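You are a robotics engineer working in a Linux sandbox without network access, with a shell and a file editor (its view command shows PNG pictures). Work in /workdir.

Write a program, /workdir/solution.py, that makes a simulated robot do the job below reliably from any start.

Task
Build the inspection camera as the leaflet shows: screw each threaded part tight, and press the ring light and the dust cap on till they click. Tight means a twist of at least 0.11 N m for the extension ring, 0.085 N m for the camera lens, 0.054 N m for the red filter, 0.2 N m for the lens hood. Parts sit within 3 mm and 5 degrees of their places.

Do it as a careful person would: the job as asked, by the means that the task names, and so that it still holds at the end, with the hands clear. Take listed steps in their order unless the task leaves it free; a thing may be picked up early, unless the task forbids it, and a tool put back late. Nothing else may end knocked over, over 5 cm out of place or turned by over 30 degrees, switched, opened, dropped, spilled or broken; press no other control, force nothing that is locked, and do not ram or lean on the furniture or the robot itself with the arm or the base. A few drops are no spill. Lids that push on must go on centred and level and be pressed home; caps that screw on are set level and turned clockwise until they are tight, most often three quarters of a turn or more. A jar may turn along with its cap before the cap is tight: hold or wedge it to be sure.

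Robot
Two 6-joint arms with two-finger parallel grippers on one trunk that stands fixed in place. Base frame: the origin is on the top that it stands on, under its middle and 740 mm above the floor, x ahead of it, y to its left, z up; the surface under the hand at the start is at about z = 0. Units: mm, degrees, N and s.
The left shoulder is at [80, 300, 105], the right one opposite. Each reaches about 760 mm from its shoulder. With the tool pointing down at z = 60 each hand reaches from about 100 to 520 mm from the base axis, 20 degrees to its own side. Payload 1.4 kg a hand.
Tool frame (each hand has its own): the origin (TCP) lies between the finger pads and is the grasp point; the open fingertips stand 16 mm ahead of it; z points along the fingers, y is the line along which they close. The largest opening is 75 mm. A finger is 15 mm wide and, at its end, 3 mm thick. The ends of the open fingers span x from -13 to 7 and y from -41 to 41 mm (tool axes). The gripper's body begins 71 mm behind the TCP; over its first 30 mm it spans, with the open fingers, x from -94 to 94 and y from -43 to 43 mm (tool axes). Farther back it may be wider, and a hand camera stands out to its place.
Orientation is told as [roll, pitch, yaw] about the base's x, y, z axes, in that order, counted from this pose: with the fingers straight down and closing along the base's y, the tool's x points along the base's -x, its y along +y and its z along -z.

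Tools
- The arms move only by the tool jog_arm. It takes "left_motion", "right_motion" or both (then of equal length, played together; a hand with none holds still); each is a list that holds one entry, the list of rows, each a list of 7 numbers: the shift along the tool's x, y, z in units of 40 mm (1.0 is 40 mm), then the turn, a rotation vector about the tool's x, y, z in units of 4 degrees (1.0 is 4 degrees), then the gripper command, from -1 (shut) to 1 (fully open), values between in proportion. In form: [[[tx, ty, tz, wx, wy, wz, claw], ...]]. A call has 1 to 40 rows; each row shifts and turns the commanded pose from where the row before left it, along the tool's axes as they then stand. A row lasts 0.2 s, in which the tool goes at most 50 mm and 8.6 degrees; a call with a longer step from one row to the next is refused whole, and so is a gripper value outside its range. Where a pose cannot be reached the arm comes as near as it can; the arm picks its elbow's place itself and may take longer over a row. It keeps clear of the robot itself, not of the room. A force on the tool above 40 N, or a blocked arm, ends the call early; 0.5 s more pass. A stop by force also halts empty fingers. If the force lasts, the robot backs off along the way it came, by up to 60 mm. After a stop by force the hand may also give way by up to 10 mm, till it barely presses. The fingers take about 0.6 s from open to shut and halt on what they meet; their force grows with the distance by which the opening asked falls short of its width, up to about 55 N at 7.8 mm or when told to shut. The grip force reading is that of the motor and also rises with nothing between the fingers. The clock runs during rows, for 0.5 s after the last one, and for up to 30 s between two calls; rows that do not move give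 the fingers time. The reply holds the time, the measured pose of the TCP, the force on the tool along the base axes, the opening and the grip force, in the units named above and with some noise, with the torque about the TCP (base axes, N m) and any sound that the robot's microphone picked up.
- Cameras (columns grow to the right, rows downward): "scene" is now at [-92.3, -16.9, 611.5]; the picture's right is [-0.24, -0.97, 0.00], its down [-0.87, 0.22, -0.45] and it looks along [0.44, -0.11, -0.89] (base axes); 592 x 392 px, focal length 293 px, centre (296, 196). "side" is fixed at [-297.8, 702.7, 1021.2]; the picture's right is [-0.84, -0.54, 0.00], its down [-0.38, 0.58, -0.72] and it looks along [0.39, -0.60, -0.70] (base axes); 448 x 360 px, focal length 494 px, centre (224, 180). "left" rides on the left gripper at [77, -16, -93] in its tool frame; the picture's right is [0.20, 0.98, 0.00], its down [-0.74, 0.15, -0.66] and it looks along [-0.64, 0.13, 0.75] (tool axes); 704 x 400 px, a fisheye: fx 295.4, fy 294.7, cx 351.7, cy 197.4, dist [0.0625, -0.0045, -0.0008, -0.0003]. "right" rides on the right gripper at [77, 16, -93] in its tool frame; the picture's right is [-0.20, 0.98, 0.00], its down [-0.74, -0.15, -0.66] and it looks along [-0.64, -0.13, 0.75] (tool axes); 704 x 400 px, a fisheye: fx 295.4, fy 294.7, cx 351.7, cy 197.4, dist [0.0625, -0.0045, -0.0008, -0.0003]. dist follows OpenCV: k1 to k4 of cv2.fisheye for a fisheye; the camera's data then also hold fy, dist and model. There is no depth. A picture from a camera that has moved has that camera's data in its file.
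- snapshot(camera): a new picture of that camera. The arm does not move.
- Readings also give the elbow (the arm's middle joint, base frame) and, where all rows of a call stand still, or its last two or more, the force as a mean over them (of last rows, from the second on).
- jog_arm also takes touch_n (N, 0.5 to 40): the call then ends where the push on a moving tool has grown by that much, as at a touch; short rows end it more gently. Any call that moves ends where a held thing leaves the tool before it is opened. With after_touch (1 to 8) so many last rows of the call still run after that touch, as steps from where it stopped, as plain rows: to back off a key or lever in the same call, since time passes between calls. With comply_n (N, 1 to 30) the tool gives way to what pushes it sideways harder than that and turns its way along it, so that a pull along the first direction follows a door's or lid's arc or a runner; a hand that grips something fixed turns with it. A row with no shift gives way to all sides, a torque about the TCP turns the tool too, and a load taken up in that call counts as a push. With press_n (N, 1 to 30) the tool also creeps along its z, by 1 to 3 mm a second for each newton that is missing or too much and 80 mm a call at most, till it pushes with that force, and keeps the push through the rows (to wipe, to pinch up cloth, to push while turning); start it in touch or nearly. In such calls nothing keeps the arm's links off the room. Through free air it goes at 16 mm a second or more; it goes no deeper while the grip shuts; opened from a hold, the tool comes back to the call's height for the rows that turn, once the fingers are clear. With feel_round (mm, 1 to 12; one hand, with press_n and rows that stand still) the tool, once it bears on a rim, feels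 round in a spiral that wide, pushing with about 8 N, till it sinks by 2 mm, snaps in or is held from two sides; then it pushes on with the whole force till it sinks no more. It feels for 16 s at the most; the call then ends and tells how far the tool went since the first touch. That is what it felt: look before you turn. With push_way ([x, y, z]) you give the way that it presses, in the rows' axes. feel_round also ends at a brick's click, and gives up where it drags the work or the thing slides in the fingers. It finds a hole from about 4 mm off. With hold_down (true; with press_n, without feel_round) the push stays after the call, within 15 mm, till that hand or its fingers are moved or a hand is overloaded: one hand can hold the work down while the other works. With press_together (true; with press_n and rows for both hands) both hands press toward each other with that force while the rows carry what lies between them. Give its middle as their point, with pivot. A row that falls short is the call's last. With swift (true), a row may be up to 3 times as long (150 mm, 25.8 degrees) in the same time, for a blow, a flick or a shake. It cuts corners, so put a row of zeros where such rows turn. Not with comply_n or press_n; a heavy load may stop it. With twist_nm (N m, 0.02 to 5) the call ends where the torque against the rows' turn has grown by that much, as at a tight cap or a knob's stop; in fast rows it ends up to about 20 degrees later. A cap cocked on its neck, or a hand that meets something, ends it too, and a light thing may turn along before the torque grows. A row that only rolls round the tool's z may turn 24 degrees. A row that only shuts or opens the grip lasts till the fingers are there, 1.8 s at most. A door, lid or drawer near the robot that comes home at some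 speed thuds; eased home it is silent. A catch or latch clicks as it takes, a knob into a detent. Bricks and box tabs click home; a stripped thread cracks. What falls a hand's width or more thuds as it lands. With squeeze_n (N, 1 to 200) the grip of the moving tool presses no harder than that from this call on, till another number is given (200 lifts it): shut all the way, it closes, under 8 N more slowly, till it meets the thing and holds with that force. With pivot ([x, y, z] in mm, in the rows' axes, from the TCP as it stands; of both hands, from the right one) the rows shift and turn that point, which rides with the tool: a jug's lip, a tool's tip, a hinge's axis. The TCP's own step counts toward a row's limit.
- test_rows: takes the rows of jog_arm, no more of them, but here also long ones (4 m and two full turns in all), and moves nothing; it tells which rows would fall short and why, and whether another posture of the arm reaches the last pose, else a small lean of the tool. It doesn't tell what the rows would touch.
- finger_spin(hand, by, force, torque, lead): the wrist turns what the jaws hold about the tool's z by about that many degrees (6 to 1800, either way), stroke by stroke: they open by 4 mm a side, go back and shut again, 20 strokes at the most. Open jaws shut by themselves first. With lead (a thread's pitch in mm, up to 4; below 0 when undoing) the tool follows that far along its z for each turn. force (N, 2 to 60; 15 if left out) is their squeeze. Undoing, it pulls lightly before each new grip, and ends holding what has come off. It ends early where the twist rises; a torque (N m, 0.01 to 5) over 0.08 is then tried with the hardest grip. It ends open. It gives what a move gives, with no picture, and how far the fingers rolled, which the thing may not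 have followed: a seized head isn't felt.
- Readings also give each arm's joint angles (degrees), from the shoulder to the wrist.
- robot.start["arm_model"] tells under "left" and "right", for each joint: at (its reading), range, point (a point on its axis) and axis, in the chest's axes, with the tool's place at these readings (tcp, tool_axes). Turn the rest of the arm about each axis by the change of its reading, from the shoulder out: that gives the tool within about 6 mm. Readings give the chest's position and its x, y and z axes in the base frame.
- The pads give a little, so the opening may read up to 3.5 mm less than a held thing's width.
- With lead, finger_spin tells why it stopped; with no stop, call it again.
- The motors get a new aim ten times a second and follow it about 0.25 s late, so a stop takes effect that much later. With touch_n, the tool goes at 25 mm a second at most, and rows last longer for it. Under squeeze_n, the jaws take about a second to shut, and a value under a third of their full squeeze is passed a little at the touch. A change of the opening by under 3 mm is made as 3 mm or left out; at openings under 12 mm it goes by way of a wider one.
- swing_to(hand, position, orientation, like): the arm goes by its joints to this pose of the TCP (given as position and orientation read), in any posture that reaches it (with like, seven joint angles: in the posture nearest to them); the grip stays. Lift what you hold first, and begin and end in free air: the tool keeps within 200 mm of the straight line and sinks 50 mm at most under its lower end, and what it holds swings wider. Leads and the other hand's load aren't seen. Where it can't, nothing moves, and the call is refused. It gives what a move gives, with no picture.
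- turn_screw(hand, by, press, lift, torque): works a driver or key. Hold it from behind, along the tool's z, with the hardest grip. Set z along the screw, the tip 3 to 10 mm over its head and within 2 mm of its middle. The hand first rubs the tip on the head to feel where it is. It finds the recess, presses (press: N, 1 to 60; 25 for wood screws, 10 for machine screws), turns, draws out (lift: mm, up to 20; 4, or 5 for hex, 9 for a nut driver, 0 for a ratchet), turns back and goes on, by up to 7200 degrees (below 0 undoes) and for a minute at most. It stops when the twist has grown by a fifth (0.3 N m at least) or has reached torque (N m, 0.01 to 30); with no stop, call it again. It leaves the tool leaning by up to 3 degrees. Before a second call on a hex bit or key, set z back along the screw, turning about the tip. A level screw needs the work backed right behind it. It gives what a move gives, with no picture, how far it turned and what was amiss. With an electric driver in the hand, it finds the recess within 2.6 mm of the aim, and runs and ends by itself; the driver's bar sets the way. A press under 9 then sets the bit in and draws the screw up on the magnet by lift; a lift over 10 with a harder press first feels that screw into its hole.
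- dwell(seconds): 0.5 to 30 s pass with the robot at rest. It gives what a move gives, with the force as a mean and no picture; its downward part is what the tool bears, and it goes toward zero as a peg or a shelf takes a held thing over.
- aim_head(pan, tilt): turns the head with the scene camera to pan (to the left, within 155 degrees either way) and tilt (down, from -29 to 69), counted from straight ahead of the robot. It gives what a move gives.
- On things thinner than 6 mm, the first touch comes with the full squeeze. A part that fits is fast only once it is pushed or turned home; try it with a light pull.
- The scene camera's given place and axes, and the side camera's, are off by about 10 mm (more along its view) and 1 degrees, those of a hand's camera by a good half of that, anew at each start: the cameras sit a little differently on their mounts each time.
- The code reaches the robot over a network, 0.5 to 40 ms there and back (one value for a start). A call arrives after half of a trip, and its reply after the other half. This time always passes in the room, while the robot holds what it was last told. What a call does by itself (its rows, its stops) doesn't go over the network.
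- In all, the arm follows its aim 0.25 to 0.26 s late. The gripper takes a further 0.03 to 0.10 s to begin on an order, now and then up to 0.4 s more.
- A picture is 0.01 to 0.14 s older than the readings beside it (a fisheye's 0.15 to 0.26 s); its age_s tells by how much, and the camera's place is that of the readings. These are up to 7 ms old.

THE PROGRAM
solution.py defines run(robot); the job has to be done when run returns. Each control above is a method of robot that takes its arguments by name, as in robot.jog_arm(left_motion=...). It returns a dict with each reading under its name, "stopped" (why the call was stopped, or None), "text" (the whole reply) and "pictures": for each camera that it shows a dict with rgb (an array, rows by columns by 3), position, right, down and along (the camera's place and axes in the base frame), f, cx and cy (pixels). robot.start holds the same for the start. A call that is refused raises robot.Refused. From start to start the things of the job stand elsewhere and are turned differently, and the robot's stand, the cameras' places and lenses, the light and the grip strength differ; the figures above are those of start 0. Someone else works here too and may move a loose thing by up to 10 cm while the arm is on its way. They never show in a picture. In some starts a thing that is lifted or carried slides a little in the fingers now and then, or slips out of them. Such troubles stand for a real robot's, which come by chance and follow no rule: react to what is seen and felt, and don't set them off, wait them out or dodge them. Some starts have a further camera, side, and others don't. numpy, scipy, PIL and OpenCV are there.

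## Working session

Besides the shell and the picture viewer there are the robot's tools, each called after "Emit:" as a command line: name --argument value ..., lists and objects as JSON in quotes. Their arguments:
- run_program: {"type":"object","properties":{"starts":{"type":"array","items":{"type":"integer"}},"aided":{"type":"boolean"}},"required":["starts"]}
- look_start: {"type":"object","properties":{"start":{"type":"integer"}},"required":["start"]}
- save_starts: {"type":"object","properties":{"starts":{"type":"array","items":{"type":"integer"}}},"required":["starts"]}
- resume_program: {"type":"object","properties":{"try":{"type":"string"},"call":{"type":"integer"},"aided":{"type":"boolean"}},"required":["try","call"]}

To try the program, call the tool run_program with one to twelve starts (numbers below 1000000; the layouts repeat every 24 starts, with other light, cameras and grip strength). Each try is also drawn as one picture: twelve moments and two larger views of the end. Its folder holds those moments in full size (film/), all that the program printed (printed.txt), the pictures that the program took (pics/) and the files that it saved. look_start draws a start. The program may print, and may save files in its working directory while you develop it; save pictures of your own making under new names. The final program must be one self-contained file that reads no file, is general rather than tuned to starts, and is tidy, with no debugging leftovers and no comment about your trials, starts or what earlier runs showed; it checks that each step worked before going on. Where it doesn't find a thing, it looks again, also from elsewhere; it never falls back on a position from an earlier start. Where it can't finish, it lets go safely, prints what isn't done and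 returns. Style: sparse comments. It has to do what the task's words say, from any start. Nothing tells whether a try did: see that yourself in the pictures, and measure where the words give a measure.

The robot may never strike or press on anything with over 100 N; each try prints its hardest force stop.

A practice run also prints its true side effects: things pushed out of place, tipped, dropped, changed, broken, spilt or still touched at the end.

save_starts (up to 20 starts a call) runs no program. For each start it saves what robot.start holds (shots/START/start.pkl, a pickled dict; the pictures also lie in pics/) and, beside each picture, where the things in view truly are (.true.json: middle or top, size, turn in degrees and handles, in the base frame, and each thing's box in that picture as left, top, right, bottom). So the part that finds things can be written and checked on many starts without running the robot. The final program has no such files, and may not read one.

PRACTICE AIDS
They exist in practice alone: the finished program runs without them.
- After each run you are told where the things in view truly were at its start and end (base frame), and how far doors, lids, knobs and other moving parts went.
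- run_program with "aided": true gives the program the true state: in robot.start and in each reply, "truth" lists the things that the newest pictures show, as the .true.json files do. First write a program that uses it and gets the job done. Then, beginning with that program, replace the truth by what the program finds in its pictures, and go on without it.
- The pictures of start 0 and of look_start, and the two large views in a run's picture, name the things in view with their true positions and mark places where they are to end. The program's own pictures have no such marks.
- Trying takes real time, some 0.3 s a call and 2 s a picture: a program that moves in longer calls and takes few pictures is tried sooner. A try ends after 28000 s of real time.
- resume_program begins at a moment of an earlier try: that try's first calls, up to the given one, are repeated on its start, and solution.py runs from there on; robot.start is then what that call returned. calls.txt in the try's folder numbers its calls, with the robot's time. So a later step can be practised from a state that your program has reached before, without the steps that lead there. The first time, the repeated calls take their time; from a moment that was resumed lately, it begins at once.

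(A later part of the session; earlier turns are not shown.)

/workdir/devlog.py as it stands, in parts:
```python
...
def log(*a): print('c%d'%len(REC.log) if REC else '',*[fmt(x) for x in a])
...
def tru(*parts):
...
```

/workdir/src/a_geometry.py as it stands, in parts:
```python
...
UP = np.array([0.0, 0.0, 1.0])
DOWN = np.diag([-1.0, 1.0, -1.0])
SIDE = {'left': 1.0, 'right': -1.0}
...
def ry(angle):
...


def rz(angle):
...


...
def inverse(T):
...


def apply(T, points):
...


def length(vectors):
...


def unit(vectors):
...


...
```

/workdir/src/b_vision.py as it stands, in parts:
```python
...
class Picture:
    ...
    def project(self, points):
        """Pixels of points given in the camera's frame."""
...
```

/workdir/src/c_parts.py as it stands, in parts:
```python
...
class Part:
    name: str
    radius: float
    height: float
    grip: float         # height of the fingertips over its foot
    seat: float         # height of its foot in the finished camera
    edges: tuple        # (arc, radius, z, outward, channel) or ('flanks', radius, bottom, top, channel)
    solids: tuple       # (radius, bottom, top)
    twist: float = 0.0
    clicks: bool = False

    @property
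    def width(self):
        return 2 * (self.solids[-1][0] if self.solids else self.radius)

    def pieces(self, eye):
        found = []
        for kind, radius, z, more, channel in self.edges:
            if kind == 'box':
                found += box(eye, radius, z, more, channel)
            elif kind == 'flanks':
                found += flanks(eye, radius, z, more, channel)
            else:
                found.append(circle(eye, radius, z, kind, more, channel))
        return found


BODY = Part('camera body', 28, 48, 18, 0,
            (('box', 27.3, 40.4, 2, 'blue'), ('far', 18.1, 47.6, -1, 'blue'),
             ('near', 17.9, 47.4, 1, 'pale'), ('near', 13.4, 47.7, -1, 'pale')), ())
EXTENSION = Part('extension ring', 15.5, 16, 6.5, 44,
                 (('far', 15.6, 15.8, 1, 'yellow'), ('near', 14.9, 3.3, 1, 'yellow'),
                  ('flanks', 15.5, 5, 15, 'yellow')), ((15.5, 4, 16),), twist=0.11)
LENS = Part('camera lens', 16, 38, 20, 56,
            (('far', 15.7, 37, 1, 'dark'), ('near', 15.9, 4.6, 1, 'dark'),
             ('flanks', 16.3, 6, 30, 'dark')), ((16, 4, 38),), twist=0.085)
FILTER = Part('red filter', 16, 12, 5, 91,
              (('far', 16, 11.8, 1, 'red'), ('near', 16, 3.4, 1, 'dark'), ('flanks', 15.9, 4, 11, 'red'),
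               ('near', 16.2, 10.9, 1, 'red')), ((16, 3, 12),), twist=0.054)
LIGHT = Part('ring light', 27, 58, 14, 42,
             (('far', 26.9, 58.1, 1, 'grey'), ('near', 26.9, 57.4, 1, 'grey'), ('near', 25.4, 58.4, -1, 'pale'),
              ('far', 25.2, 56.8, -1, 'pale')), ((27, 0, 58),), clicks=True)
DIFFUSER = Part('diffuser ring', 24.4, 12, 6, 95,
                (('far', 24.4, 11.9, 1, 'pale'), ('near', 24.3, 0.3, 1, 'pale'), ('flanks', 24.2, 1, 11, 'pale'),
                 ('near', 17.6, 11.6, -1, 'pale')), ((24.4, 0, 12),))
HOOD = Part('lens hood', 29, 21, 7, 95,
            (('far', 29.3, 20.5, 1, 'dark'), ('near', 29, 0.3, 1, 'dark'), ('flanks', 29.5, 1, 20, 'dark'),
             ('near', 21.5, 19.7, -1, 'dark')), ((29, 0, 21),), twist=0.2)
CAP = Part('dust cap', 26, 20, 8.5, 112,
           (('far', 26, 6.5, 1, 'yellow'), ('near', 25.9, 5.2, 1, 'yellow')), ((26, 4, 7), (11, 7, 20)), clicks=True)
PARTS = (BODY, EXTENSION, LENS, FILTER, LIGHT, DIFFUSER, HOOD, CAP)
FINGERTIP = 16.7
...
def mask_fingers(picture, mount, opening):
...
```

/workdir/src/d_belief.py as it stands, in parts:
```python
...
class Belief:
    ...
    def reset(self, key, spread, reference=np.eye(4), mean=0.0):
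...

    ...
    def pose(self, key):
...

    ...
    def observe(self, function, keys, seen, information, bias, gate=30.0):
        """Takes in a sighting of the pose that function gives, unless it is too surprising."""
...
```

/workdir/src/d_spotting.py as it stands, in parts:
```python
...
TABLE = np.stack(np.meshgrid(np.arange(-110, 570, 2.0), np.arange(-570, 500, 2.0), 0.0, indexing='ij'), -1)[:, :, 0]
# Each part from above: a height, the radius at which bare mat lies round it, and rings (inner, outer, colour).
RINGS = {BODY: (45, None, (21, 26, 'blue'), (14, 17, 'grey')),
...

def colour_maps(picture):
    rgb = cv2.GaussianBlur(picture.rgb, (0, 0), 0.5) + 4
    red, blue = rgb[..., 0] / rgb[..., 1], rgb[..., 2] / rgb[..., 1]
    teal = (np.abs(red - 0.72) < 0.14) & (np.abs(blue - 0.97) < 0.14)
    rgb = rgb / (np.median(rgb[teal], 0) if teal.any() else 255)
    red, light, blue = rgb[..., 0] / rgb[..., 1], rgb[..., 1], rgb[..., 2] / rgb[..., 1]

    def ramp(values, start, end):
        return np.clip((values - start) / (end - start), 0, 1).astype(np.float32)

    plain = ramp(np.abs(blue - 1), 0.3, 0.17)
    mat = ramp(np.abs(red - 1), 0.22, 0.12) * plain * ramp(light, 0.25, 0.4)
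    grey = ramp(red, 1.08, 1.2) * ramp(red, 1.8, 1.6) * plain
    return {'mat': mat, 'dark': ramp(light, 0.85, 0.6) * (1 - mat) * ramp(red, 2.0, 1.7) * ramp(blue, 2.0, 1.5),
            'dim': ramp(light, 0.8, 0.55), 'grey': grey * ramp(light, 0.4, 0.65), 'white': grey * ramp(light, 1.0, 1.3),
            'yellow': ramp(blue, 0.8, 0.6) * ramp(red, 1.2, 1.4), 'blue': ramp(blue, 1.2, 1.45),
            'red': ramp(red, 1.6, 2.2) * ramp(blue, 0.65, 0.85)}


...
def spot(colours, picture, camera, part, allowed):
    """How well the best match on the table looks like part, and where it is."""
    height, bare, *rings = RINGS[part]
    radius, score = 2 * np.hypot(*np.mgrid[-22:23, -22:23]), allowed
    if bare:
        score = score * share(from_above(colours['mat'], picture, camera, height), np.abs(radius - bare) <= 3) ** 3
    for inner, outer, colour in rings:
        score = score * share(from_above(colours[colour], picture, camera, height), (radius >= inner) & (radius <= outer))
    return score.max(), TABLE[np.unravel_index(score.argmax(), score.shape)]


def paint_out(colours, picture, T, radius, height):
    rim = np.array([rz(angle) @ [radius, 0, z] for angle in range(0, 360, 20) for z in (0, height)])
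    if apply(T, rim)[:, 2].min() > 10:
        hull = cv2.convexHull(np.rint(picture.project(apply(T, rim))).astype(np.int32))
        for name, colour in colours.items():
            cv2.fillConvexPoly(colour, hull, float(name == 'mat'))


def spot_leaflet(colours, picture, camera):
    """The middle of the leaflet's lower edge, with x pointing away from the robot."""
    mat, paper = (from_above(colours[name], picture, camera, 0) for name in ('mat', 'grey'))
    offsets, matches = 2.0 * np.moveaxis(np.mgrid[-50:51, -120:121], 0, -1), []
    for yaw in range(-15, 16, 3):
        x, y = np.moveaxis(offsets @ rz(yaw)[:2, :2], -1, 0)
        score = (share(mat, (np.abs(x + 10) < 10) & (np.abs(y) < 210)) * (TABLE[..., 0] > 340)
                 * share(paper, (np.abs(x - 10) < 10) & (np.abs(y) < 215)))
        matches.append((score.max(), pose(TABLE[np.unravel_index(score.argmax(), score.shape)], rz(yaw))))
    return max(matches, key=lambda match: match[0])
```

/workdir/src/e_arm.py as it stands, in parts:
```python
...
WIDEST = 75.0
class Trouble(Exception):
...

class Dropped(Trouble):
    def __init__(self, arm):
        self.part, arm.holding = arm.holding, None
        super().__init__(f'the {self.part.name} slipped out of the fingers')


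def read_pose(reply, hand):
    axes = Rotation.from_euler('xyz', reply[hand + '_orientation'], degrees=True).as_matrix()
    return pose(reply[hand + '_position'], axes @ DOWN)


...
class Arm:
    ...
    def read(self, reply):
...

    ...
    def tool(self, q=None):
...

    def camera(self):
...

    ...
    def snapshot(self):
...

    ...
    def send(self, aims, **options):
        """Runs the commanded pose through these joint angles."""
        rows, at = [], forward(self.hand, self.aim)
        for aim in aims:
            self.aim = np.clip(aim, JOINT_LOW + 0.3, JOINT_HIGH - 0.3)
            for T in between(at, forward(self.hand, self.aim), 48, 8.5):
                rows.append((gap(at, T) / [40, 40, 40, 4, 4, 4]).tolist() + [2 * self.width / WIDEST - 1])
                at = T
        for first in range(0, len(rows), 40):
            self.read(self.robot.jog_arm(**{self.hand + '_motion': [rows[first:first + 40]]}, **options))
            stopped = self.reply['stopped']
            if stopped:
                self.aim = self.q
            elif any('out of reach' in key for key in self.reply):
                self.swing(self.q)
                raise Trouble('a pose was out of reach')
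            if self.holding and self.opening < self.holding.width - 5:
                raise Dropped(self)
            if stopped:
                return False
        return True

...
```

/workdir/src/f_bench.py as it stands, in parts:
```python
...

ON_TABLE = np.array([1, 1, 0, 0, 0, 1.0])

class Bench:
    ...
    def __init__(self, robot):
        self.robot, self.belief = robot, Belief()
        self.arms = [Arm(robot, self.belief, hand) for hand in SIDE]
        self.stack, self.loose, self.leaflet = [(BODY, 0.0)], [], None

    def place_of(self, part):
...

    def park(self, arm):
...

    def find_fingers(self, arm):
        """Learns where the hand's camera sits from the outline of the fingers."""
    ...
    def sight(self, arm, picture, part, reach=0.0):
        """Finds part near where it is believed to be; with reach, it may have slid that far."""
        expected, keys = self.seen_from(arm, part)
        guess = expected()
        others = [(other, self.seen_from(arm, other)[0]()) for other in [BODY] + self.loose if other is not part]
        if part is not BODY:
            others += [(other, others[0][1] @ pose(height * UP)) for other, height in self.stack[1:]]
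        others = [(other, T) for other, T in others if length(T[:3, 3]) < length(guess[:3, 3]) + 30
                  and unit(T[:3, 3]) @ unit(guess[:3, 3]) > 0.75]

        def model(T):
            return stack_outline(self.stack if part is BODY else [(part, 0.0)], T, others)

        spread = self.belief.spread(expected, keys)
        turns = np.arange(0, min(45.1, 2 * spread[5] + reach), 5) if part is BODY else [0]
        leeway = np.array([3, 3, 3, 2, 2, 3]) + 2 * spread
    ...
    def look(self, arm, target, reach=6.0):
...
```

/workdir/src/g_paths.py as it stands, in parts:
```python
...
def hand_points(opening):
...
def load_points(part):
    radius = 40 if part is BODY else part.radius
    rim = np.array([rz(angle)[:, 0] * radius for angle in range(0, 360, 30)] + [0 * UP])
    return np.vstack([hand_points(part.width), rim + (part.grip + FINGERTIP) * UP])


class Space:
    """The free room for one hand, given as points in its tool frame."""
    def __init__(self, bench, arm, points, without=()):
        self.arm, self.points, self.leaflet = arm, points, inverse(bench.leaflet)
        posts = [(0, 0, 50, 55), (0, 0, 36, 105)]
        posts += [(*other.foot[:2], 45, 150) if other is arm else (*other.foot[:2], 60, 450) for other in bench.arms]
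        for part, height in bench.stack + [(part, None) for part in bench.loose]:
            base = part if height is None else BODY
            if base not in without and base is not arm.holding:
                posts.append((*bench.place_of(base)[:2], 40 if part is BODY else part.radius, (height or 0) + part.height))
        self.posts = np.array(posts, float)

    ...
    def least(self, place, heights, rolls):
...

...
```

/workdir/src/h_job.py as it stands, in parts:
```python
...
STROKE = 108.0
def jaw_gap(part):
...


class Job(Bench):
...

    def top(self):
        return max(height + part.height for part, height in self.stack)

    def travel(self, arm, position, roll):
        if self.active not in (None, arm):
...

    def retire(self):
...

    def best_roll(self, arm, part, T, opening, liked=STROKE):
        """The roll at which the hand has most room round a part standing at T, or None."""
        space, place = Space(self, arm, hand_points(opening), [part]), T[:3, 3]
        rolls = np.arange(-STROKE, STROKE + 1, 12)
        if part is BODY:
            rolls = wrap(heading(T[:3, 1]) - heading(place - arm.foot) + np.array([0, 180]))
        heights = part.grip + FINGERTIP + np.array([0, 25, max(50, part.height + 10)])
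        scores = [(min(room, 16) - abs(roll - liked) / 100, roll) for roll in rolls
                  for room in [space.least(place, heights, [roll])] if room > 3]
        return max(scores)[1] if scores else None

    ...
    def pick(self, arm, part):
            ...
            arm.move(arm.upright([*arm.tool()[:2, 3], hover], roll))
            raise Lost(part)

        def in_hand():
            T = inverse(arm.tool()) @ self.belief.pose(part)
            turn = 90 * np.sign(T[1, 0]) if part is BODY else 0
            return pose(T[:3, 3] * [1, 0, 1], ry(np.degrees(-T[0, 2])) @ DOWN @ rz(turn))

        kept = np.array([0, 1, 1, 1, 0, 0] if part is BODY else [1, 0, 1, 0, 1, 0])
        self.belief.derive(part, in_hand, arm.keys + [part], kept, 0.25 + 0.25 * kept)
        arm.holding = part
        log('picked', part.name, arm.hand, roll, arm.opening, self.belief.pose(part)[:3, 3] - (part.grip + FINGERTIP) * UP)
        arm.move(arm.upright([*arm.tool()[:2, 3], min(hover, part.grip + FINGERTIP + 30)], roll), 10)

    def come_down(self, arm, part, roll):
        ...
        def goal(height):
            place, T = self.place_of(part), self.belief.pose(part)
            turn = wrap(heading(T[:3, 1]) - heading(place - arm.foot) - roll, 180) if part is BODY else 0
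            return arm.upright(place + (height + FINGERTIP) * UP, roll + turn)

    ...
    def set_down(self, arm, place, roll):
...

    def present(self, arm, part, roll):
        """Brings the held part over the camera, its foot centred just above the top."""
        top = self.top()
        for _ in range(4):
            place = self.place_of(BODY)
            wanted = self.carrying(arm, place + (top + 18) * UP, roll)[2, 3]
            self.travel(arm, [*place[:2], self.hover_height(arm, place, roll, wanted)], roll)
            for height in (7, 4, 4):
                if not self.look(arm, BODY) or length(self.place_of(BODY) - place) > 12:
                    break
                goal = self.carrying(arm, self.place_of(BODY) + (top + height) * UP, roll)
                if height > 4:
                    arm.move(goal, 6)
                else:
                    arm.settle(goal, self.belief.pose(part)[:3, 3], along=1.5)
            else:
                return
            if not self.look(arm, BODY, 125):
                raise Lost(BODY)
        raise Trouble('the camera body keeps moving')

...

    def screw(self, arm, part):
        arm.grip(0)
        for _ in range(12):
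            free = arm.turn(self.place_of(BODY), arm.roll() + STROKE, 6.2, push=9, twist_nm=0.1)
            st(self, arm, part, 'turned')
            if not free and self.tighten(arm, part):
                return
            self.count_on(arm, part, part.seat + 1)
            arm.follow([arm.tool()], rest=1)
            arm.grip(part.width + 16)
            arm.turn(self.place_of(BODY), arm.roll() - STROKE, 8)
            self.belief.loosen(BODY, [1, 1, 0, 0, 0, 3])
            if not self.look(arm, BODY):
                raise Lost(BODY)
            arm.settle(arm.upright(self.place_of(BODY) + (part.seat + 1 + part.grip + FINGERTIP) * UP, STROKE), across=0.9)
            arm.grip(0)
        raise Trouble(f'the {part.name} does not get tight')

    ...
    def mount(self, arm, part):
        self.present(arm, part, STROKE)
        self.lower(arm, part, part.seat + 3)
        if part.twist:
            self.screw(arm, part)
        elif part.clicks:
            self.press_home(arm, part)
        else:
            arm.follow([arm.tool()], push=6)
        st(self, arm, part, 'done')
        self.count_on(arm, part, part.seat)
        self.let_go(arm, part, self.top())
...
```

```bash
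cd /workdir && python3 - <<'EOF'
s=open('src/d_spotting.py').read()
a=s.index("# Each part from above");b=s.index("def colour_maps")
s=s[:a]+'''# Each part from above: the least score, a height, the radius of bare mat round it, and rings (inner, outer, colour).
RINGS = {BODY: (0.4, 45, None, (21, 26, 'blue'), (14, 17, 'grey')),
         EXTENSION: (0.25, 10, 25, (11, 15, 'yellow')),
         CAP: (0.4, 7, 34, (0, 14, 'yellow'), (18, 23, 'yellow')),
         FILTER: (0.18, 9, 25, (12, 15, 'red')),
         DIFFUSER: (0.3, 10, 34, (18, 23, 'white'), (0, 10, 'mat')),
         HOOD: (0.42, 15, 40, (23, 28, 'dark'), (0, 10, 'mat')),
         LIGHT: (0.35, 57, 34, (0, 14, 'dim'), (20, 26, 'grey')),
         LENS: (0.4, 20, 35, (7, 14, 'dark'))}


'''+s[b:]
s=s.replace('''    height, bare, *rings = RINGS[part]
''','''    least, height, bare, *rings = RINGS[part]
''').replace('''"""How well the best match on the table looks like part, and where it is."""''','''"""The place on the table that looks most like part, or None."""''')
s=s.replace("    return score.max(), TABLE[np.unravel_index(score.argmax(), score.shape)]","    log('spot', part.name, score.max())\n    return TABLE[np.unravel_index(score.argmax(), score.shape)] if score.max() > least else None")
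a=s.index("def paint_out");b=s.index("def spot_leaflet")
s=s[:a]+'''def drum(place, radius, height):
    return np.array([place + rz(angle) @ [radius, 0, z] for angle in range(0, 360, 20) for z in (0, height)])


def paint_out(colours, picture, camera, points):
    """Makes the picture show bare mat where these points are."""
    points = apply(inverse(camera), points)
    if points[:, 2].min() > 5:
        hull = cv2.convexHull(np.rint(picture.project(points)).astype(np.int32))
        for name, colour in colours.items():
            cv2.fillConvexPoly(colour, hull, float(name == 'mat'))


'''+s[b:]
open('src/d_spotting.py','w').write(s)

s=open('src/f_bench.py').read()
s=s.replace("self.stack, self.loose, self.leaflet = [(BODY, 0.0)], [], None","self.stack, self.placed, self.leaflet = [(BODY, 0.0)], [], None\n        self.belief.reset(SCENE, [8, 8, 12, 1, 1, 1])")
s=s.replace("ON_TABLE =","SCENE = 'scene'\nON_TABLE =")
s=s.replace("[BODY] + self.loose","self.placed")
s=s.replace('''        if part is not BODY:
            others += [(other, others[0][1] @ pose(height * UP)) for other, height in self.stack[1:]]
''','''        others += [(upper, T @ pose(height * UP)) for other, T in others if other is BODY for upper, height in self.stack[1:]]
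''')
s+='''    def scan(self, picture, camera, keys, wanted, ruled_out=()):
        """Searches the whole picture for the wanted parts; camera gives its pose from the belief."""
        colours, eye = colour_maps(picture), camera()
        x, y = np.moveaxis(apply(inverse(self.leaflet), TABLE)[..., :2], -1, 0)
        allowed = np.float32(((x < 0) | (np.abs(y) > 250)) & (TABLE[..., 0] > -70) & (np.abs(TABLE[..., 1] + 30) < 500))
        sheet = [(x, y, 0) for x in (-4, 90) for y in np.linspace(-215, 215, 9)]
        paint_out({'mat': colours['mat']}, picture, eye, apply(self.leaflet, sheet))
        paint_out(colours, picture, eye, drum(0 * UP, 50, 55))
        for arm in self.arms:
            paint_out(colours, picture, eye, arm.foot + [(x, y, 0) for x in (-38, 38) for y in (-102, 102)])
            if SCENE in keys:
                paint_out(colours, picture, eye, apply(arm.tool(), hand_points(WIDEST) * 1.2 + 15 * UP))
        for part in sorted(RINGS, key=lambda part: part in wanted):
            if part in wanted:
                free = np.all([length(TABLE - place) > 30 for other, place in ruled_out if other is part], axis=0)
                place = spot(colours, picture, eye, part, allowed * free)
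                if place is None:
                    continue
                self.belief.reset(part, [100, 100, 0.1, 0.05, 0.05, 25 * (part is BODY)], pose(place))
                ray, information = unit(place - eye[:3, 3]), np.zeros((6, 6))
                information[:3, :3] = (np.eye(3) - np.outer(ray, ray)) / 2.5 ** 2
                self.belief.observe(lambda: inverse(camera()) @ self.belief.pose(part), keys + [part],
                                    inverse(eye) @ pose(place), information, np.zeros((6, 6)))
                self.placed.append(part)
            if part in self.placed:
                size = (42, self.top()) if part is BODY else (part.radius + 3, part.height)
                paint_out(colours, picture, eye, drum(self.place_of(part), *size))

    def top(self):
        return max(height + part.height for part, height in self.stack)

'''
open('src/f_bench.py','w').write(s)

s=open('src/g_paths.py').read()
a=s.index("        for part, height in bench.stack +");b=s.index("        self.posts =")
s=s[:a]+'''        for base in bench.placed:
            if base not in without and base is not arm.holding:
                for part, height in bench.stack if base is BODY else [(base, 0)]:
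                    posts.append((*bench.place_of(base)[:2], 40 if part is BODY else part.radius, height + part.height))
'''+s[b:]
s=s.replace("    radius = 40 if part is BODY else part.radius\n    rim = np.array([rz(angle)[:, 0] * radius","    rim = np.array([rz(angle)[:, 0] * part.reach").replace("40 if part is BODY else part.radius, height + part.height))","part.reach, 41 if part is BODY else height + part.height))")
open('src/g_paths.py','w').write(s)
s=open('src/c_parts.py').read()
s=s.replace('''    def pieces(self''','''    @property
    def reach(self):
        return self.radius if self.solids else 1.42 * self.radius

    def pieces(self''').replace("'camera body', 28, 48, 18,","'camera body', 28, 48, 27,")
open('src/c_parts.py','w').write(s)

s=open('src/e_arm.py').read()
a=s.index("class Dropped");b=s.index("def read_pose")
s=s[:a]+'''class Lost(Trouble):
    def __init__(self, part):
        super().__init__(f'the {part.name} is not where it was')
        self.part = part


'''+s[b:]
s=s.replace("                raise Dropped(self)","                part, self.holding = self.holding, None\n                raise Lost(part)")
open('src/e_arm.py','w').write(s)

s=open('src/h_job.py').read()
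s=s.replace('''    def top(self):
        return max(height + part.height for part, height in self.stack)

''','').replace("[BODY] + self.loose","self.placed").replace("self.loose","self.placed")
s=s.replace("np.array([0, 180]))","np.arange(0, 360, 90))").replace("- roll, 180) if part","- roll, 90) if part")
s=s.replace("turn = 90 * np.sign(T[1, 0]) if part is BODY else 0\n            return pose(T[:3, 3] * [1, 0, 1], ry(np.degrees(-T[0, 2])) @ DOWN @ rz(turn))","return pose(T[:3, 3] * [1, 0, 1], ry(np.degrees(-T[0, 2])) @ DOWN)")
s=s.replace("np.array([0, 1, 1, 1, 0, 0] if part is BODY else [1, 0, 1, 0, 1, 0])","np.array([1, 0, 1, 0, 1, 0])")
s+='''    def missing(self):
        return [part for part in PARTS if part not in self.placed and part not in dict(self.stack[1:])]

    def find(self):
        """Looks for the parts whose places are unknown: with the head, then with each hand."""
        self.retire()
        for pan, down in ((0, 62), (-35, 58), (35, 58)):
            self.robot.aim_head(pan=pan, tilt=down)
            picture = Picture(self.robot.snapshot(camera=SCENE)['pictures'][SCENE])
            if self.leaflet is None:
                self.leaflet = spot_leaflet(colour_maps(picture), picture, picture.given)[1]
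            self.scan(picture, lambda: picture.given @ self.belief.pose(SCENE), [SCENE], self.missing())
            if not self.missing():
                return
        for arm in self.arms:
            for bearing, radius, roll in ((40, 210, 0), (20, 160, 100), (-20, 160, -100), (0, 270, 0), (-45, 270, 0), (-70, 200, -60)):
                side = SIDE[arm.hand]
                try:
                    self.travel(arm, arm.foot + rz(side * bearing) @ [radius, 0, 130], side * roll)
                except Trouble:
                    continue
                picture = arm.snapshot()
                mask_fingers(picture, self.belief.pose(arm.mount), arm.opening)
                self.scan(picture, arm.camera, arm.keys, self.missing())
                if not self.missing():
                    return
        raise Trouble('not found: ' + ', '.join(part.name for part in self.missing()))

    def stroke(self, arm, part, place):
        """The widest span of rolls in which the arm can fit part to a body at place, highest first."""
        space = Space(self, arm, hand_points(jaw_gap(part)), [BODY, part])
        above = max(other.seat + other.height for other in PARTS[:PARTS.index(part)])
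        low, high = (z + part.grip + FINGERTIP for z in (part.seat, above + 14))
        spans = [[]]
        for roll in np.arange(STROKE, -STROKE - 1, -18):
            if space.least(place, [low, low + 4] if spans[-1] else [low, high], [roll]) > 0:
                spans[-1].append(roll)
            else:
                spans.append([])
        span = max(spans, key=len)
        return (span[0], span[-1]) if len(span) > 5 * bool(part.twist) else None

    def can_pick(self, arm, part, place):
        return self.best_roll(arm, part, pose(place, self.belief.pose(part)[:3, :3]), jaw_gap(part)) is not None

    def free_places(self, part, gap):
        others = [other for other in self.placed if other is not part]
        return [place for place in TABLE[125:231:8, 160:411:8].reshape(-1, 3)
                if all(length(place - self.place_of(other)) > part.reach + other.reach + gap for other in others)]

    def carry(self, part, places):
        """Takes part to the first of the places where one hand can put it."""
        pickers = [arm for arm in self.arms if self.can_pick(arm, part, self.place_of(part))]
        for place in places:
            for arm in sorted(pickers, key=lambda arm: length(self.place_of(part) - arm.foot)):
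                roll = self.best_roll(arm, part, pose(place), jaw_gap(part))
                if roll is not None:
                    self.pick(arm, part)
                    roll = self.best_roll(arm, part, pose(place, arm.tool()[:3, :3]), jaw_gap(part), arm.roll()) or roll
                    self.set_down(arm, place, roll)
                    log('carried', part.name, arm.hand, place)
                    return
        raise Trouble(f'there is no way to bring the {part.name} nearer')

    def seat_body(self, must_move=False):
        """Moves the body to where the hands work well and the fewest parts need handing over."""
        here, todo = self.place_of(BODY), [part for part in self.placed if part is not BODY]

        def cost(place):
            reach = {arm: length(place - arm.foot) for arm in self.arms}
            builders = [arm for arm in self.arms if 170 < reach[arm] < 355]
            handed = sum(all(length(self.place_of(part) - arm.foot) > 440 for arm in builders) for part in todo)
            return handed + 10 * (not builders) + (length(place - here) > 1) + length(place - here) / 400

        places = sorted(self.free_places(BODY, 12) + [here] * (not must_move), key=cost)
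        if places[0] is not here:
            self.carry(BODY, (place for place in places if length(place - here) > 15
                              and any(all(self.stroke(arm, part, place) for part in todo) for arm in self.arms)))

    def advance(self, part):
        """One step toward having part on the camera."""
        if self.missing():
            self.find()
        builders = [arm for arm in self.arms if self.stroke(arm, part, self.place_of(BODY))]
        able = [arm for arm in builders if self.can_pick(arm, part, self.place_of(part))]
        if not builders:
            self.seat_body(must_move=True)
        elif not able:
            places = [place for place in self.free_places(part, 25) if min(length(place - arm.foot) for arm in builders) < 410]
            places.sort(key=lambda place: length(place - self.place_of(part)))
            self.carry(part, (place for place in places if any(self.can_pick(arm, part, place) for arm in builders)))
        else:
            arm = min(able, key=lambda arm: length(self.place_of(part) - arm.foot) + length(self.place_of(BODY) - arm.foot))
            self.pick(arm, part)
            self.mount(arm, part)

    def recover(self, trouble):
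        arm = self.active
        if isinstance(trouble, Lost) and trouble.part in self.placed:
            self.placed.remove(trouble.part)
        if arm and arm.holding:
            part, here = arm.holding, arm.tool()[:3, 3] * [1, 1, 0]
            for place in sorted(self.free_places(part, 25), key=lambda place: abs(length(place - here) - 170 * (BODY not in self.placed))):
                roll = self.best_roll(arm, part, pose(place, arm.tool()[:3, :3]), jaw_gap(part), arm.roll())
                if roll is not None:
                    return self.set_down(arm, place, roll)

    def build(self):
        for arm in self.arms:
            self.park(arm)
            self.find_fingers(arm)
        seated = False
        for part in PARTS[1:]:
            for _ in range(10):
                if part in dict(self.stack):
                    break
                try:
                    if not seated:
                        self.find()
                        self.seat_body()
                        seated = True
                    self.advance(part)
                except Trouble as trouble:
                    log('TROUBLE', trouble, tru(part, BODY))
                    self.recover(trouble)
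            else:
                break
        self.retire()

'''
s=s.replace('''        self.present(arm, part, STROKE)
''','''        span = self.present(arm, part)
''').replace("self.screw(arm, part)","self.screw(arm, part, *span)").replace("def screw(self, arm, part):","def screw(self, arm, part, first, last):")
s=s.replace("arm.roll() + STROKE, 6.2","arm.roll() - last, 6.2").replace("arm.roll() - STROKE, 8)","arm.roll() - first, 8)").replace("FINGERTIP) * UP, STROKE), across=0.9)","FINGERTIP) * UP, first), across=0.9)")
s=s.replace("def present(self, arm, part, roll):","def present(self, arm, part):").replace('''            place = self.place_of(BODY)
            wanted =''','''            place = self.place_of(BODY)
            span = self.stroke(arm, part, place)
            if span is None:
                raise Trouble('the camera body is out of reach')
            roll = span[0]
            wanted =''').replace('''            else:
                return
            if not self.look(arm, BODY, 125)''','''            else:
                return span
            if not self.look(arm, BODY, 125)''')
open('src/h_job.py','w').write(s)
EOF
cat > e9.py <<'EOF'
def main(robot):
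    job=Job(robot);job.build()
    robot.snapshot(camera='scene');log('END',tru(*PARTS))
EOF
./mk.sh e9.py
```

```text
(no output)
```

Emit:
run_program --starts '[4,3]' --aided true

```text
start 4: the program crashed; ended at 160 s after 88 calls; force stops 0; side effects: none; picture: runs/012_start4/film.png
truly, at the start (base frame, mm): camera body middle [215.0, -95.0, 24.0], turned 80.0 degrees; diffuser ring middle [262.0, -1.0, 6.0], turned -7.0 degrees; extension ring middle [325.0, 170.0, 8.0], turned -143.0 degrees; camera lens middle [262.0, 180.0, 19.0], turned 125.0 degrees; red filter middle [118.0, 68.0, 6.0], turned 22.0 degrees; ring light middle [306.0, -96.0, 29.0], turned 104.0 degrees; lens hood middle [332.0, -243.0, 11.0], turned -31.0 degrees; dust cap middle [282.0, 93.0, 10.0], turned -15.0 degrees; leaflet middle [558.0, 42.0, 133.0], turned -94.0 degrees
truly, at the end (base frame, mm): camera body middle [179.0, -31.0, 24.0], turned 64.0 degrees; diffuser ring middle [262.0, -1.0, 6.0], turned -7.0 degrees; extension ring middle [183.0, -33.0, 54.0], turned 166.0 degrees; camera lens middle [262.0, 180.0, 19.0], turned 125.0 degrees; red filter middle [118.0, 68.0, 6.0], turned 22.0 degrees; ring light middle [306.0, -96.0, 29.0], turned 104.0 degrees; lens hood middle [332.0, -243.0, 11.0], turned -31.0 degrees; dust cap middle [282.0, 93.0, 10.0], turned -15.0 degrees; leaflet middle [558.0, 42.0, 133.0], turned -94.0 degrees
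5 t0 | body 184,-33,0 y63 t0
c76   tight [-3.1 3.8 67.1] r-44.8 F-1,2,18 T -0.01 op29.7 d-2.65 ring 184,-33,46 y165 t0 | body 184,-33,0 y63 t0
c77   tight [-3.1 3.8 67.1] r-44.8 F-1,2,18 T 0.04 op29.7 d-2.76 ring 184,-33,46 y165 t0 | body 184,-33,0 y63 t0
c78   tight [-3.1 3.8 67.2] r-44.8 F-1,3,19 T 0.02 op29.7 d-2.76 ring 184,-33,46 y165 t0 | body 184,-33,0 y63 t0
c78 done [-3.1 3.8 67.2] r-44.8 F-1,3,19 T 0.02 op29.7 d-2.76 ring 184,-33,46 y165 t0 | body 184,-33,0 y63 t0
c82 MOUNTED True ring 183,-33,46 y166 t0 | body 183,-33,0 y64 t0
Traceback (most recent call last):
  File "solution.py", line 1378, in run
    try: main(REC)
         ~~~~^^^^^
  File "solution.py", line 1385, in main
    job=Job(robot);job.build()
                   ~~~~~~~~~^^
  File "solution.py", line 1328, in build
    self.advance(part)
    ~~~~~~~~~~~~^^^^^^
  File "solution.py", line 1300, in advance
    self.pick(arm, part)
    ~~~~~~~~~^^^^^^^^^^^
  File "solution.py", line 1032, in pick
    if not self.look(arm, part, 125):
           ~~~~~~~~~^^^^^^^^^^^^^^^^
  File "solution.py", line 840, in look
    found = self.sight(arm, picture, target, reach)
  File "solution.py", line 822, in sight
    moved = Fit(picture, model, search(picture, model, guess, radius, np.union1d(turns, np.negative(turns))), leeway)
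                                ~~~~~~^^^^^^^^^^^^^^^^^^^^^^^^^^^^^^^^^^^^^^^^^^^^^^^^^^^^^^^^^^^^^^^^^^^^^^
  File "solution.py", line 302, in search
    fall = picture.sample(outline.channels, pixels - normals) - picture.sample(outline.channels, pixels + normals)
           ~~~~~~~~~~~~~~^^^^^^^^^^^^^^^^^^^^^^^^^^^^^^^^^^^^
  File "solution.py", line 164, in sample
    values[names == name] = cv2.remap(self.channel(name), pixels[names == name].astype(np.float32),
                            ~~~~~~~~~^^^^^^^^^^^^^^^^^^^^^^^^^^^^^^^^^^^^^^^^^^^^^^^^^^^^^^^^^^^^^^
cv2.error: OpenCV(4.12.0) /io/opencv/modules/imgproc/src/imgwarp.cpp:1713: error: (-215:Assertion failed) dst.cols < SHRT_MAX && dst.rows < SHRT_MAX && src.cols < SHRT_MAX && src.rows < SHRT_MAX in function 'remap'

start 3: the program ran to its end; ended at 890 s after 425 calls; force stops 0; side effects: cam body is still touched; picture: runs/012_start3/film.png
truly, at the start (base frame, mm): camera body middle [147.0, -59.0, 24.0], turned -84.0 degrees; diffuser ring middle [337.0, -222.0, 6.0], turned -43.0 degrees; extension ring middle [353.0, 204.0, 8.0], turned -16.0 degrees; camera lens middle [223.0, 209.0, 19.0], turned 4.0 degrees; red filter middle [159.0, 214.0, 6.0], turned -178.0 degrees; ring light middle [333.0, -85.0, 29.0], turned -64.0 degrees; lens hood middle [223.0, 94.0, 11.0], turned -133.0 degrees; dust cap middle [225.0, 1.0, 10.0], turned 90.0 degrees; leaflet middle [526.0, 46.0, 133.0], turned -90.0 degrees
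truly, at the end (base frame, mm): camera body middle [228.0, 426.0, 96.0], turned 138.0 degrees; diffuser ring middle [337.0, -222.0, 6.0], turned -43.0 degrees; extension ring middle [158.0, -142.0, 8.0], turned -60.0 degrees; camera lens middle [223.0, 209.0, 19.0], turned 4.0 degrees; red filter middle [159.0, 214.0, 6.0], turned -178.0 degrees; ring light middle [333.0, -85.0, 29.0], turned -64.0 degrees; lens hood middle [223.0, 94.0, 11.0], turned -133.0 degrees; dust cap middle [367.0, 158.0, 10.0], turned 71.0 degrees
body 0.21
c268 spot camera body 0.17
c270 spot camera body 0.21
c272 spot camera body 0.21
c276 spot camera body 0.00
c278 spot camera body 0.00
c280 spot camera body 0.09
c282 spot camera body 0.08
c284 spot camera body 0.05
c286 spot camera body 0.00
c286 TROUBLE not found: camera body lens 223,209,0 y4 t0 | body 231,428,72 y138 t1
c290 spot camera body 0.12
c292 spot camera body 0.04
c294 spot camera body 0.18
c296 spot camera body 0.19
c298 spot camera body 0.21
c300 spot camera body 0.21
c302 spot camera body 0.18
c304 spot camera body 0.21
c306 spot camera body 0.22
c310 spot camera body 0.00
c312 spot camera body 0.00
c314 spot camera body 0.09
c316 spot camera body 0.07
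c318 spot camera body 0.05
c320 spot camera body 0.00
c320 TROUBLE not found: camera body lens 223,209,0 y4 t0 | body 231,428,72 y138 t1
c324 spot camera body 0.14
c326 spot camera body 0.03
c328 spot camera body 0.19
c330 spot camera body 0.19
c332 spot camera body 0.21
c334 spot camera body 0.21
c336 spot camera body 0.17
c338 spot camera body 0.21
c340 spot camera body 0.22
c344 spot camera body 0.00
c346 spot camera body 0.00
c348 spot camera body 0.09
c350 spot camera body 0.08
c352 spot camera body 0.04
c354 spot camera body 0.00
c354 TROUBLE not found: camera body lens 223,209,0 y4 t0 | body 231,427,72 y138 t1
c358 spot camera body 0.14
c360 spot camera body 0.04
c362 spot camera body 0.19
c364 spot camera body 0.20
c366 spot camera body 0.22
c368 spot camera body 0.22
c370 spot camera body 0.17
c372 spot camera body 0.21
c374 spot camera body 0.22
c378 spot camera body 0.00
c380 spot camera body 0.00
c382 spot camera body 0.09
c384 spot camera body 0.07
c386 spot camera body 0.04
c388 spot camera body 0.00
c388 TROUBLE not found: camera body lens 223,209,0 y4 t0 | body 231,428,72 y138 t0
c392 spot camera body 0.15
c394 spot camera body 0.03
c396 spot camera body 0.18
c398 spot camera body 0.20
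c400 spot camera body 0.21
c402 spot camera body 0.22
c404 spot camera body 0.17
c406 spot camera body 0.22
c408 spot camera body 0.21
c412 spot camera body 0.00
c414 spot camera body 0.00
c416 spot camera body 0.09
c418 spot camera body 0.07
c420 spot camera body 0.06
c422 spot camera body 0.00
c422 TROUBLE not found: camera body lens 223,209,0 y4 t0 | body 232,429,72 y138 t1
c425 END body 231,429,72 y138 t1 | ring 158,-142,0 y-60 t180 | lens 223,209,0 y4 t0 | filter 159,214,0 y-178 t0 | light 333,-85,0 y-64 t0 | ring 337,-222,0 y-43 t0 | hood 223,94,0 y-133 t0 | cap 367,158,0 y71 t0
```

```bash
cd /workdir; wc -l src/*.py; cat mk.sh; cat devlog.py; cat e9.py; cat src/a_geometry.py
```

```text
  123 src/a_geometry.py
  185 src/b_vision.py
  113 src/c_parts.py
   90 src/d_belief.py
   79 src/d_spotting.py
  164 src/e_arm.py
  123 src/f_bench.py
   84 src/g_paths.py
  374 src/h_job.py
 1335 total
#!/bin/bash
cd /workdir; cat src/[a-z]_*.py devlog.py "$@" > solution.py; python3 -c "import ast;ast.parse(open('/workdir/solution.py').read())"

# ---- development only
import pickle
np.set_printoptions(precision=2,suppress=True,linewidth=220)
STD=('stopped','text','time','chest position','chest axes','head pan, tilt','truth','pictures','arm_model','taken')
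REC=None
def fmt(x):
    if isinstance(x,(float,np.floating)): return '%.2f'%x
    if isinstance(x,np.ndarray): return '['+' '.join('%.2f'%v for v in x.ravel())+']'
    return str(x)
def log(*a): print('c%d'%len(REC.log) if REC else '',*[fmt(x) for x in a])
def log_fit(picture,part,model,fit,taken,belief):
    if REC is None: return
    uv=picture.project(apply(fit.pose,model(fit.pose).points))
    e=[e for e in REC.log if e['call']=='snapshot'][-1]
    e.setdefault('fits',[]).append(dict(name=part.name,uv=uv[picture.shows(uv)].astype(np.float32),support=fit.support,count=fit.count,taken=taken,surprise=getattr(belief,'surprise',0),pose=fit.pose))
class Rec:
    def __init__(s,robot):
        s._r=robot;s.start=robot.start;s.Refused=robot.Refused;s.log=[];s.tag='';s.truth={t['name']:t for t in robot.start.get('truth') or []}
    def __getattr__(s,n):
        f=getattr(s._r,n)
        def g(**k):
            try: r=f(**k)
            except s.Refused as e:
                s.log.append(dict(call=n,args=k,tag=s.tag,r={}));log('REFUSED',n,e);raise
            q=dict(r);q['pictures']={c:{**{k:v for k,v in p.items() if k!='rgb'},'png':cv2.imencode('.png',np.asarray(p['rgb'],np.uint8))[1]} for c,p in r.get('pictures',{}).items()}
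            s.log.append(dict(call=n,args=k,tag=s.tag,r=q))
            for t in r.get('truth') or []: s.truth[t['name']]=t
            extra={k:v for k,v in r.items() if k not in STD and not k.startswith(('left_','right_')) and 'allow a turn' not in k}
            if (extra or r.get('stopped')) and n!='test_rows': log('  !',n,(r.get('stopped') or '')[:110],{k:v for k,v in extra.items() if not k.startswith('stopped')} or '')
            return r
        return g
    def save(s): pickle.dump(dict(start=s.start,log=s.log),open('log.pkl','wb'))
def true_pose(t):
    c=np.array(t['centre'],float);R=rz(t['yaw'])
    if t['name']=='camera body': c=c-4.5*R[:,1]
    return pose([c[0],c[1],t['foot_top_z'][0]],R)
def tru(*parts):
    return ' | '.join('%s %s y%d t%d'%(p.name.split()[-1],'%.0f,%.0f,%.0f'%tuple(true_pose(t)[:3,3]),t['yaw'],t['tilt']) for p in parts for t in [REC.truth.get(p.name)] if t)
def run(robot):
    global REC
    REC=Rec(robot)
    try: main(REC)
    finally: REC.save()
def st(job,arm,part,tag):
    r=arm.reply;h=arm.hand
    foot=(arm.tool()@job.belief.pose(part)) if arm.holding else arm.tool()
    log(tag,'[%.1f %.1f %.1f]'%tuple(foot[:3,3]-job.place_of(BODY)),'r%.1f'%arm.roll(),'F%.0f,%.0f,%.0f'%tuple(r.get(h+'_mean force',r[h+'_ft_force'])),'T',r[h+'_ft_torque'][2],'op%.1f'%arm.opening,'d%.2f'%((arm.aim-arm.q)[5]*SIDE[h]),tru(part,BODY))
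def main(robot):
    job=Job(robot);job.build()
    robot.snapshot(camera='scene');log('END',tru(*PARTS))
"""Builds the inspection camera that the leaflet shows. Units: mm, degrees, N and N m."""
from dataclasses import dataclass

import cv2
import numpy as np
from scipy.spatial.transform import Rotation

UP = np.array([0.0, 0.0, 1.0])
DOWN = np.diag([-1.0, 1.0, -1.0])
SIDE = {'left': 1.0, 'right': -1.0}
JOINT_LOW = np.array([-148.0, -88, 20, -88, 2, -118])
JOINT_HIGH = np.array([173.0, 118, 175, 88, 178, 118])
WRIST = np.array([-44.0, 0.0, -166.3])


# ---------------------------------------------------------------- geometry

def rx(angle):
    c, s = np.cos(np.radians(angle)), np.sin(np.radians(angle))
    return np.array([[1, 0, 0], [0, c, -s], [0, s, c]])


def ry(angle):
    c, s = np.cos(np.radians(angle)), np.sin(np.radians(angle))
    return np.array([[c, 0, s], [0, 1, 0], [-s, 0, c]])


def rz(angle):
    c, s = np.cos(np.radians(angle)), np.sin(np.radians(angle))
    return np.array([[c, -s, 0], [s, c, 0], [0, 0, 1]])


def rotation(vector):
    return cv2.Rodrigues(np.radians(np.array(vector, float)))[0]


def rotation_vector(matrix):
    return Rotation.from_matrix(matrix).as_rotvec(degrees=True)


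def pose(position=(0, 0, 0), axes=np.eye(3)):
    T = np.eye(4)
    T[:3, :3], T[:3, 3] = axes, position
    return T


def nudge(six):
    return pose(six[:3], rotation(six[3:6]))


def inverse(T):
    return pose(-T[:3, :3].T @ T[:3, 3], T[:3, :3].T)


def apply(T, points):
    return np.asarray(points) @ T[:3, :3].T + T[:3, 3]


def length(vectors):
    return np.linalg.norm(vectors, axis=-1)


def unit(vectors):
    return vectors / np.maximum(length(vectors), 1e-9)[..., None]


def heading(vector):
    return np.degrees(np.arctan2(vector[1], vector[0]))


def wrap(angle, period=360.0):
    return (angle + period / 2) % period - period / 2


def tilt(T):
    return np.degrees(np.arccos(min(1.0, abs(T[2, 2]))))


# ---------------------------------------------------------------- kinematics

def linkage(hand, q):
    """Tool pose, and a point on and the direction of each joint axis."""
    s = SIDE[hand]
    p, R = np.array([60, 300 * s, 105.0]), rz(-s * q[0])
    points, axes = [p], [-s * UP]
    for link, angle in (([20, 0, 0], q[1]), ([0, 0, 264], q[2] - 90), ([245, 0, 60], q[3] - 90)):
        p = p + R @ link
        points.append(p)
        axes.append(R[:, 1])
        R = R @ ry(angle)
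    p = p + R @ [0, 0, -74]
    R = R @ rx(s * (q[4] - 90))
    points += [p, p]
    axes += [s * R[:, 0], s * R[:, 2]]
    R = R @ rz(s * q[5]) @ DOWN
    return pose(p - R @ WRIST, R), np.array(points), np.array(axes)


def forward(hand, q):
    return linkage(hand, q)[0]


def joints_for(hand, T):
    """Joint angles that put the tool at T; the elbow is left straight where T is too far."""
    s = SIDE[hand]
    w = apply(T, WRIST) - [60, 300 * s, 105]
    M = rz(-heading(w)) @ T[:3, :3] @ DOWN
    pitch, lean, roll = np.degrees([np.arctan2(M[0, 2], M[2, 2]), np.arcsin(-M[1, 2]),
                                    np.arctan2(M[1, 0], M[1, 1])])
    v = np.array([length(w[:2]) - 20, 0, w[2]]) + ry(pitch) @ [0, 0, 74]
    a, b, d = 264.0, np.hypot(245, 60), length(v)
    at_shoulder = np.arccos(np.clip((a * a + d * d - b * b) / (2 * a * d), -1, 1))
    at_elbow = np.arccos(np.clip((a * a + b * b - d * d) / (2 * a * b), -1, 1))
    shoulder = np.degrees(np.arctan2(v[0], v[2]) - at_shoulder)
    elbow = 180 - np.degrees(at_elbow - np.arctan2(60, 245))
    return np.array([-s * heading(w), shoulder, elbow, pitch - shoulder - elbow + 180,
                     90 + s * lean, s * roll])


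def joint_room(q):
    return min((q - JOINT_LOW).min(), (JOINT_HIGH - q).min())
```

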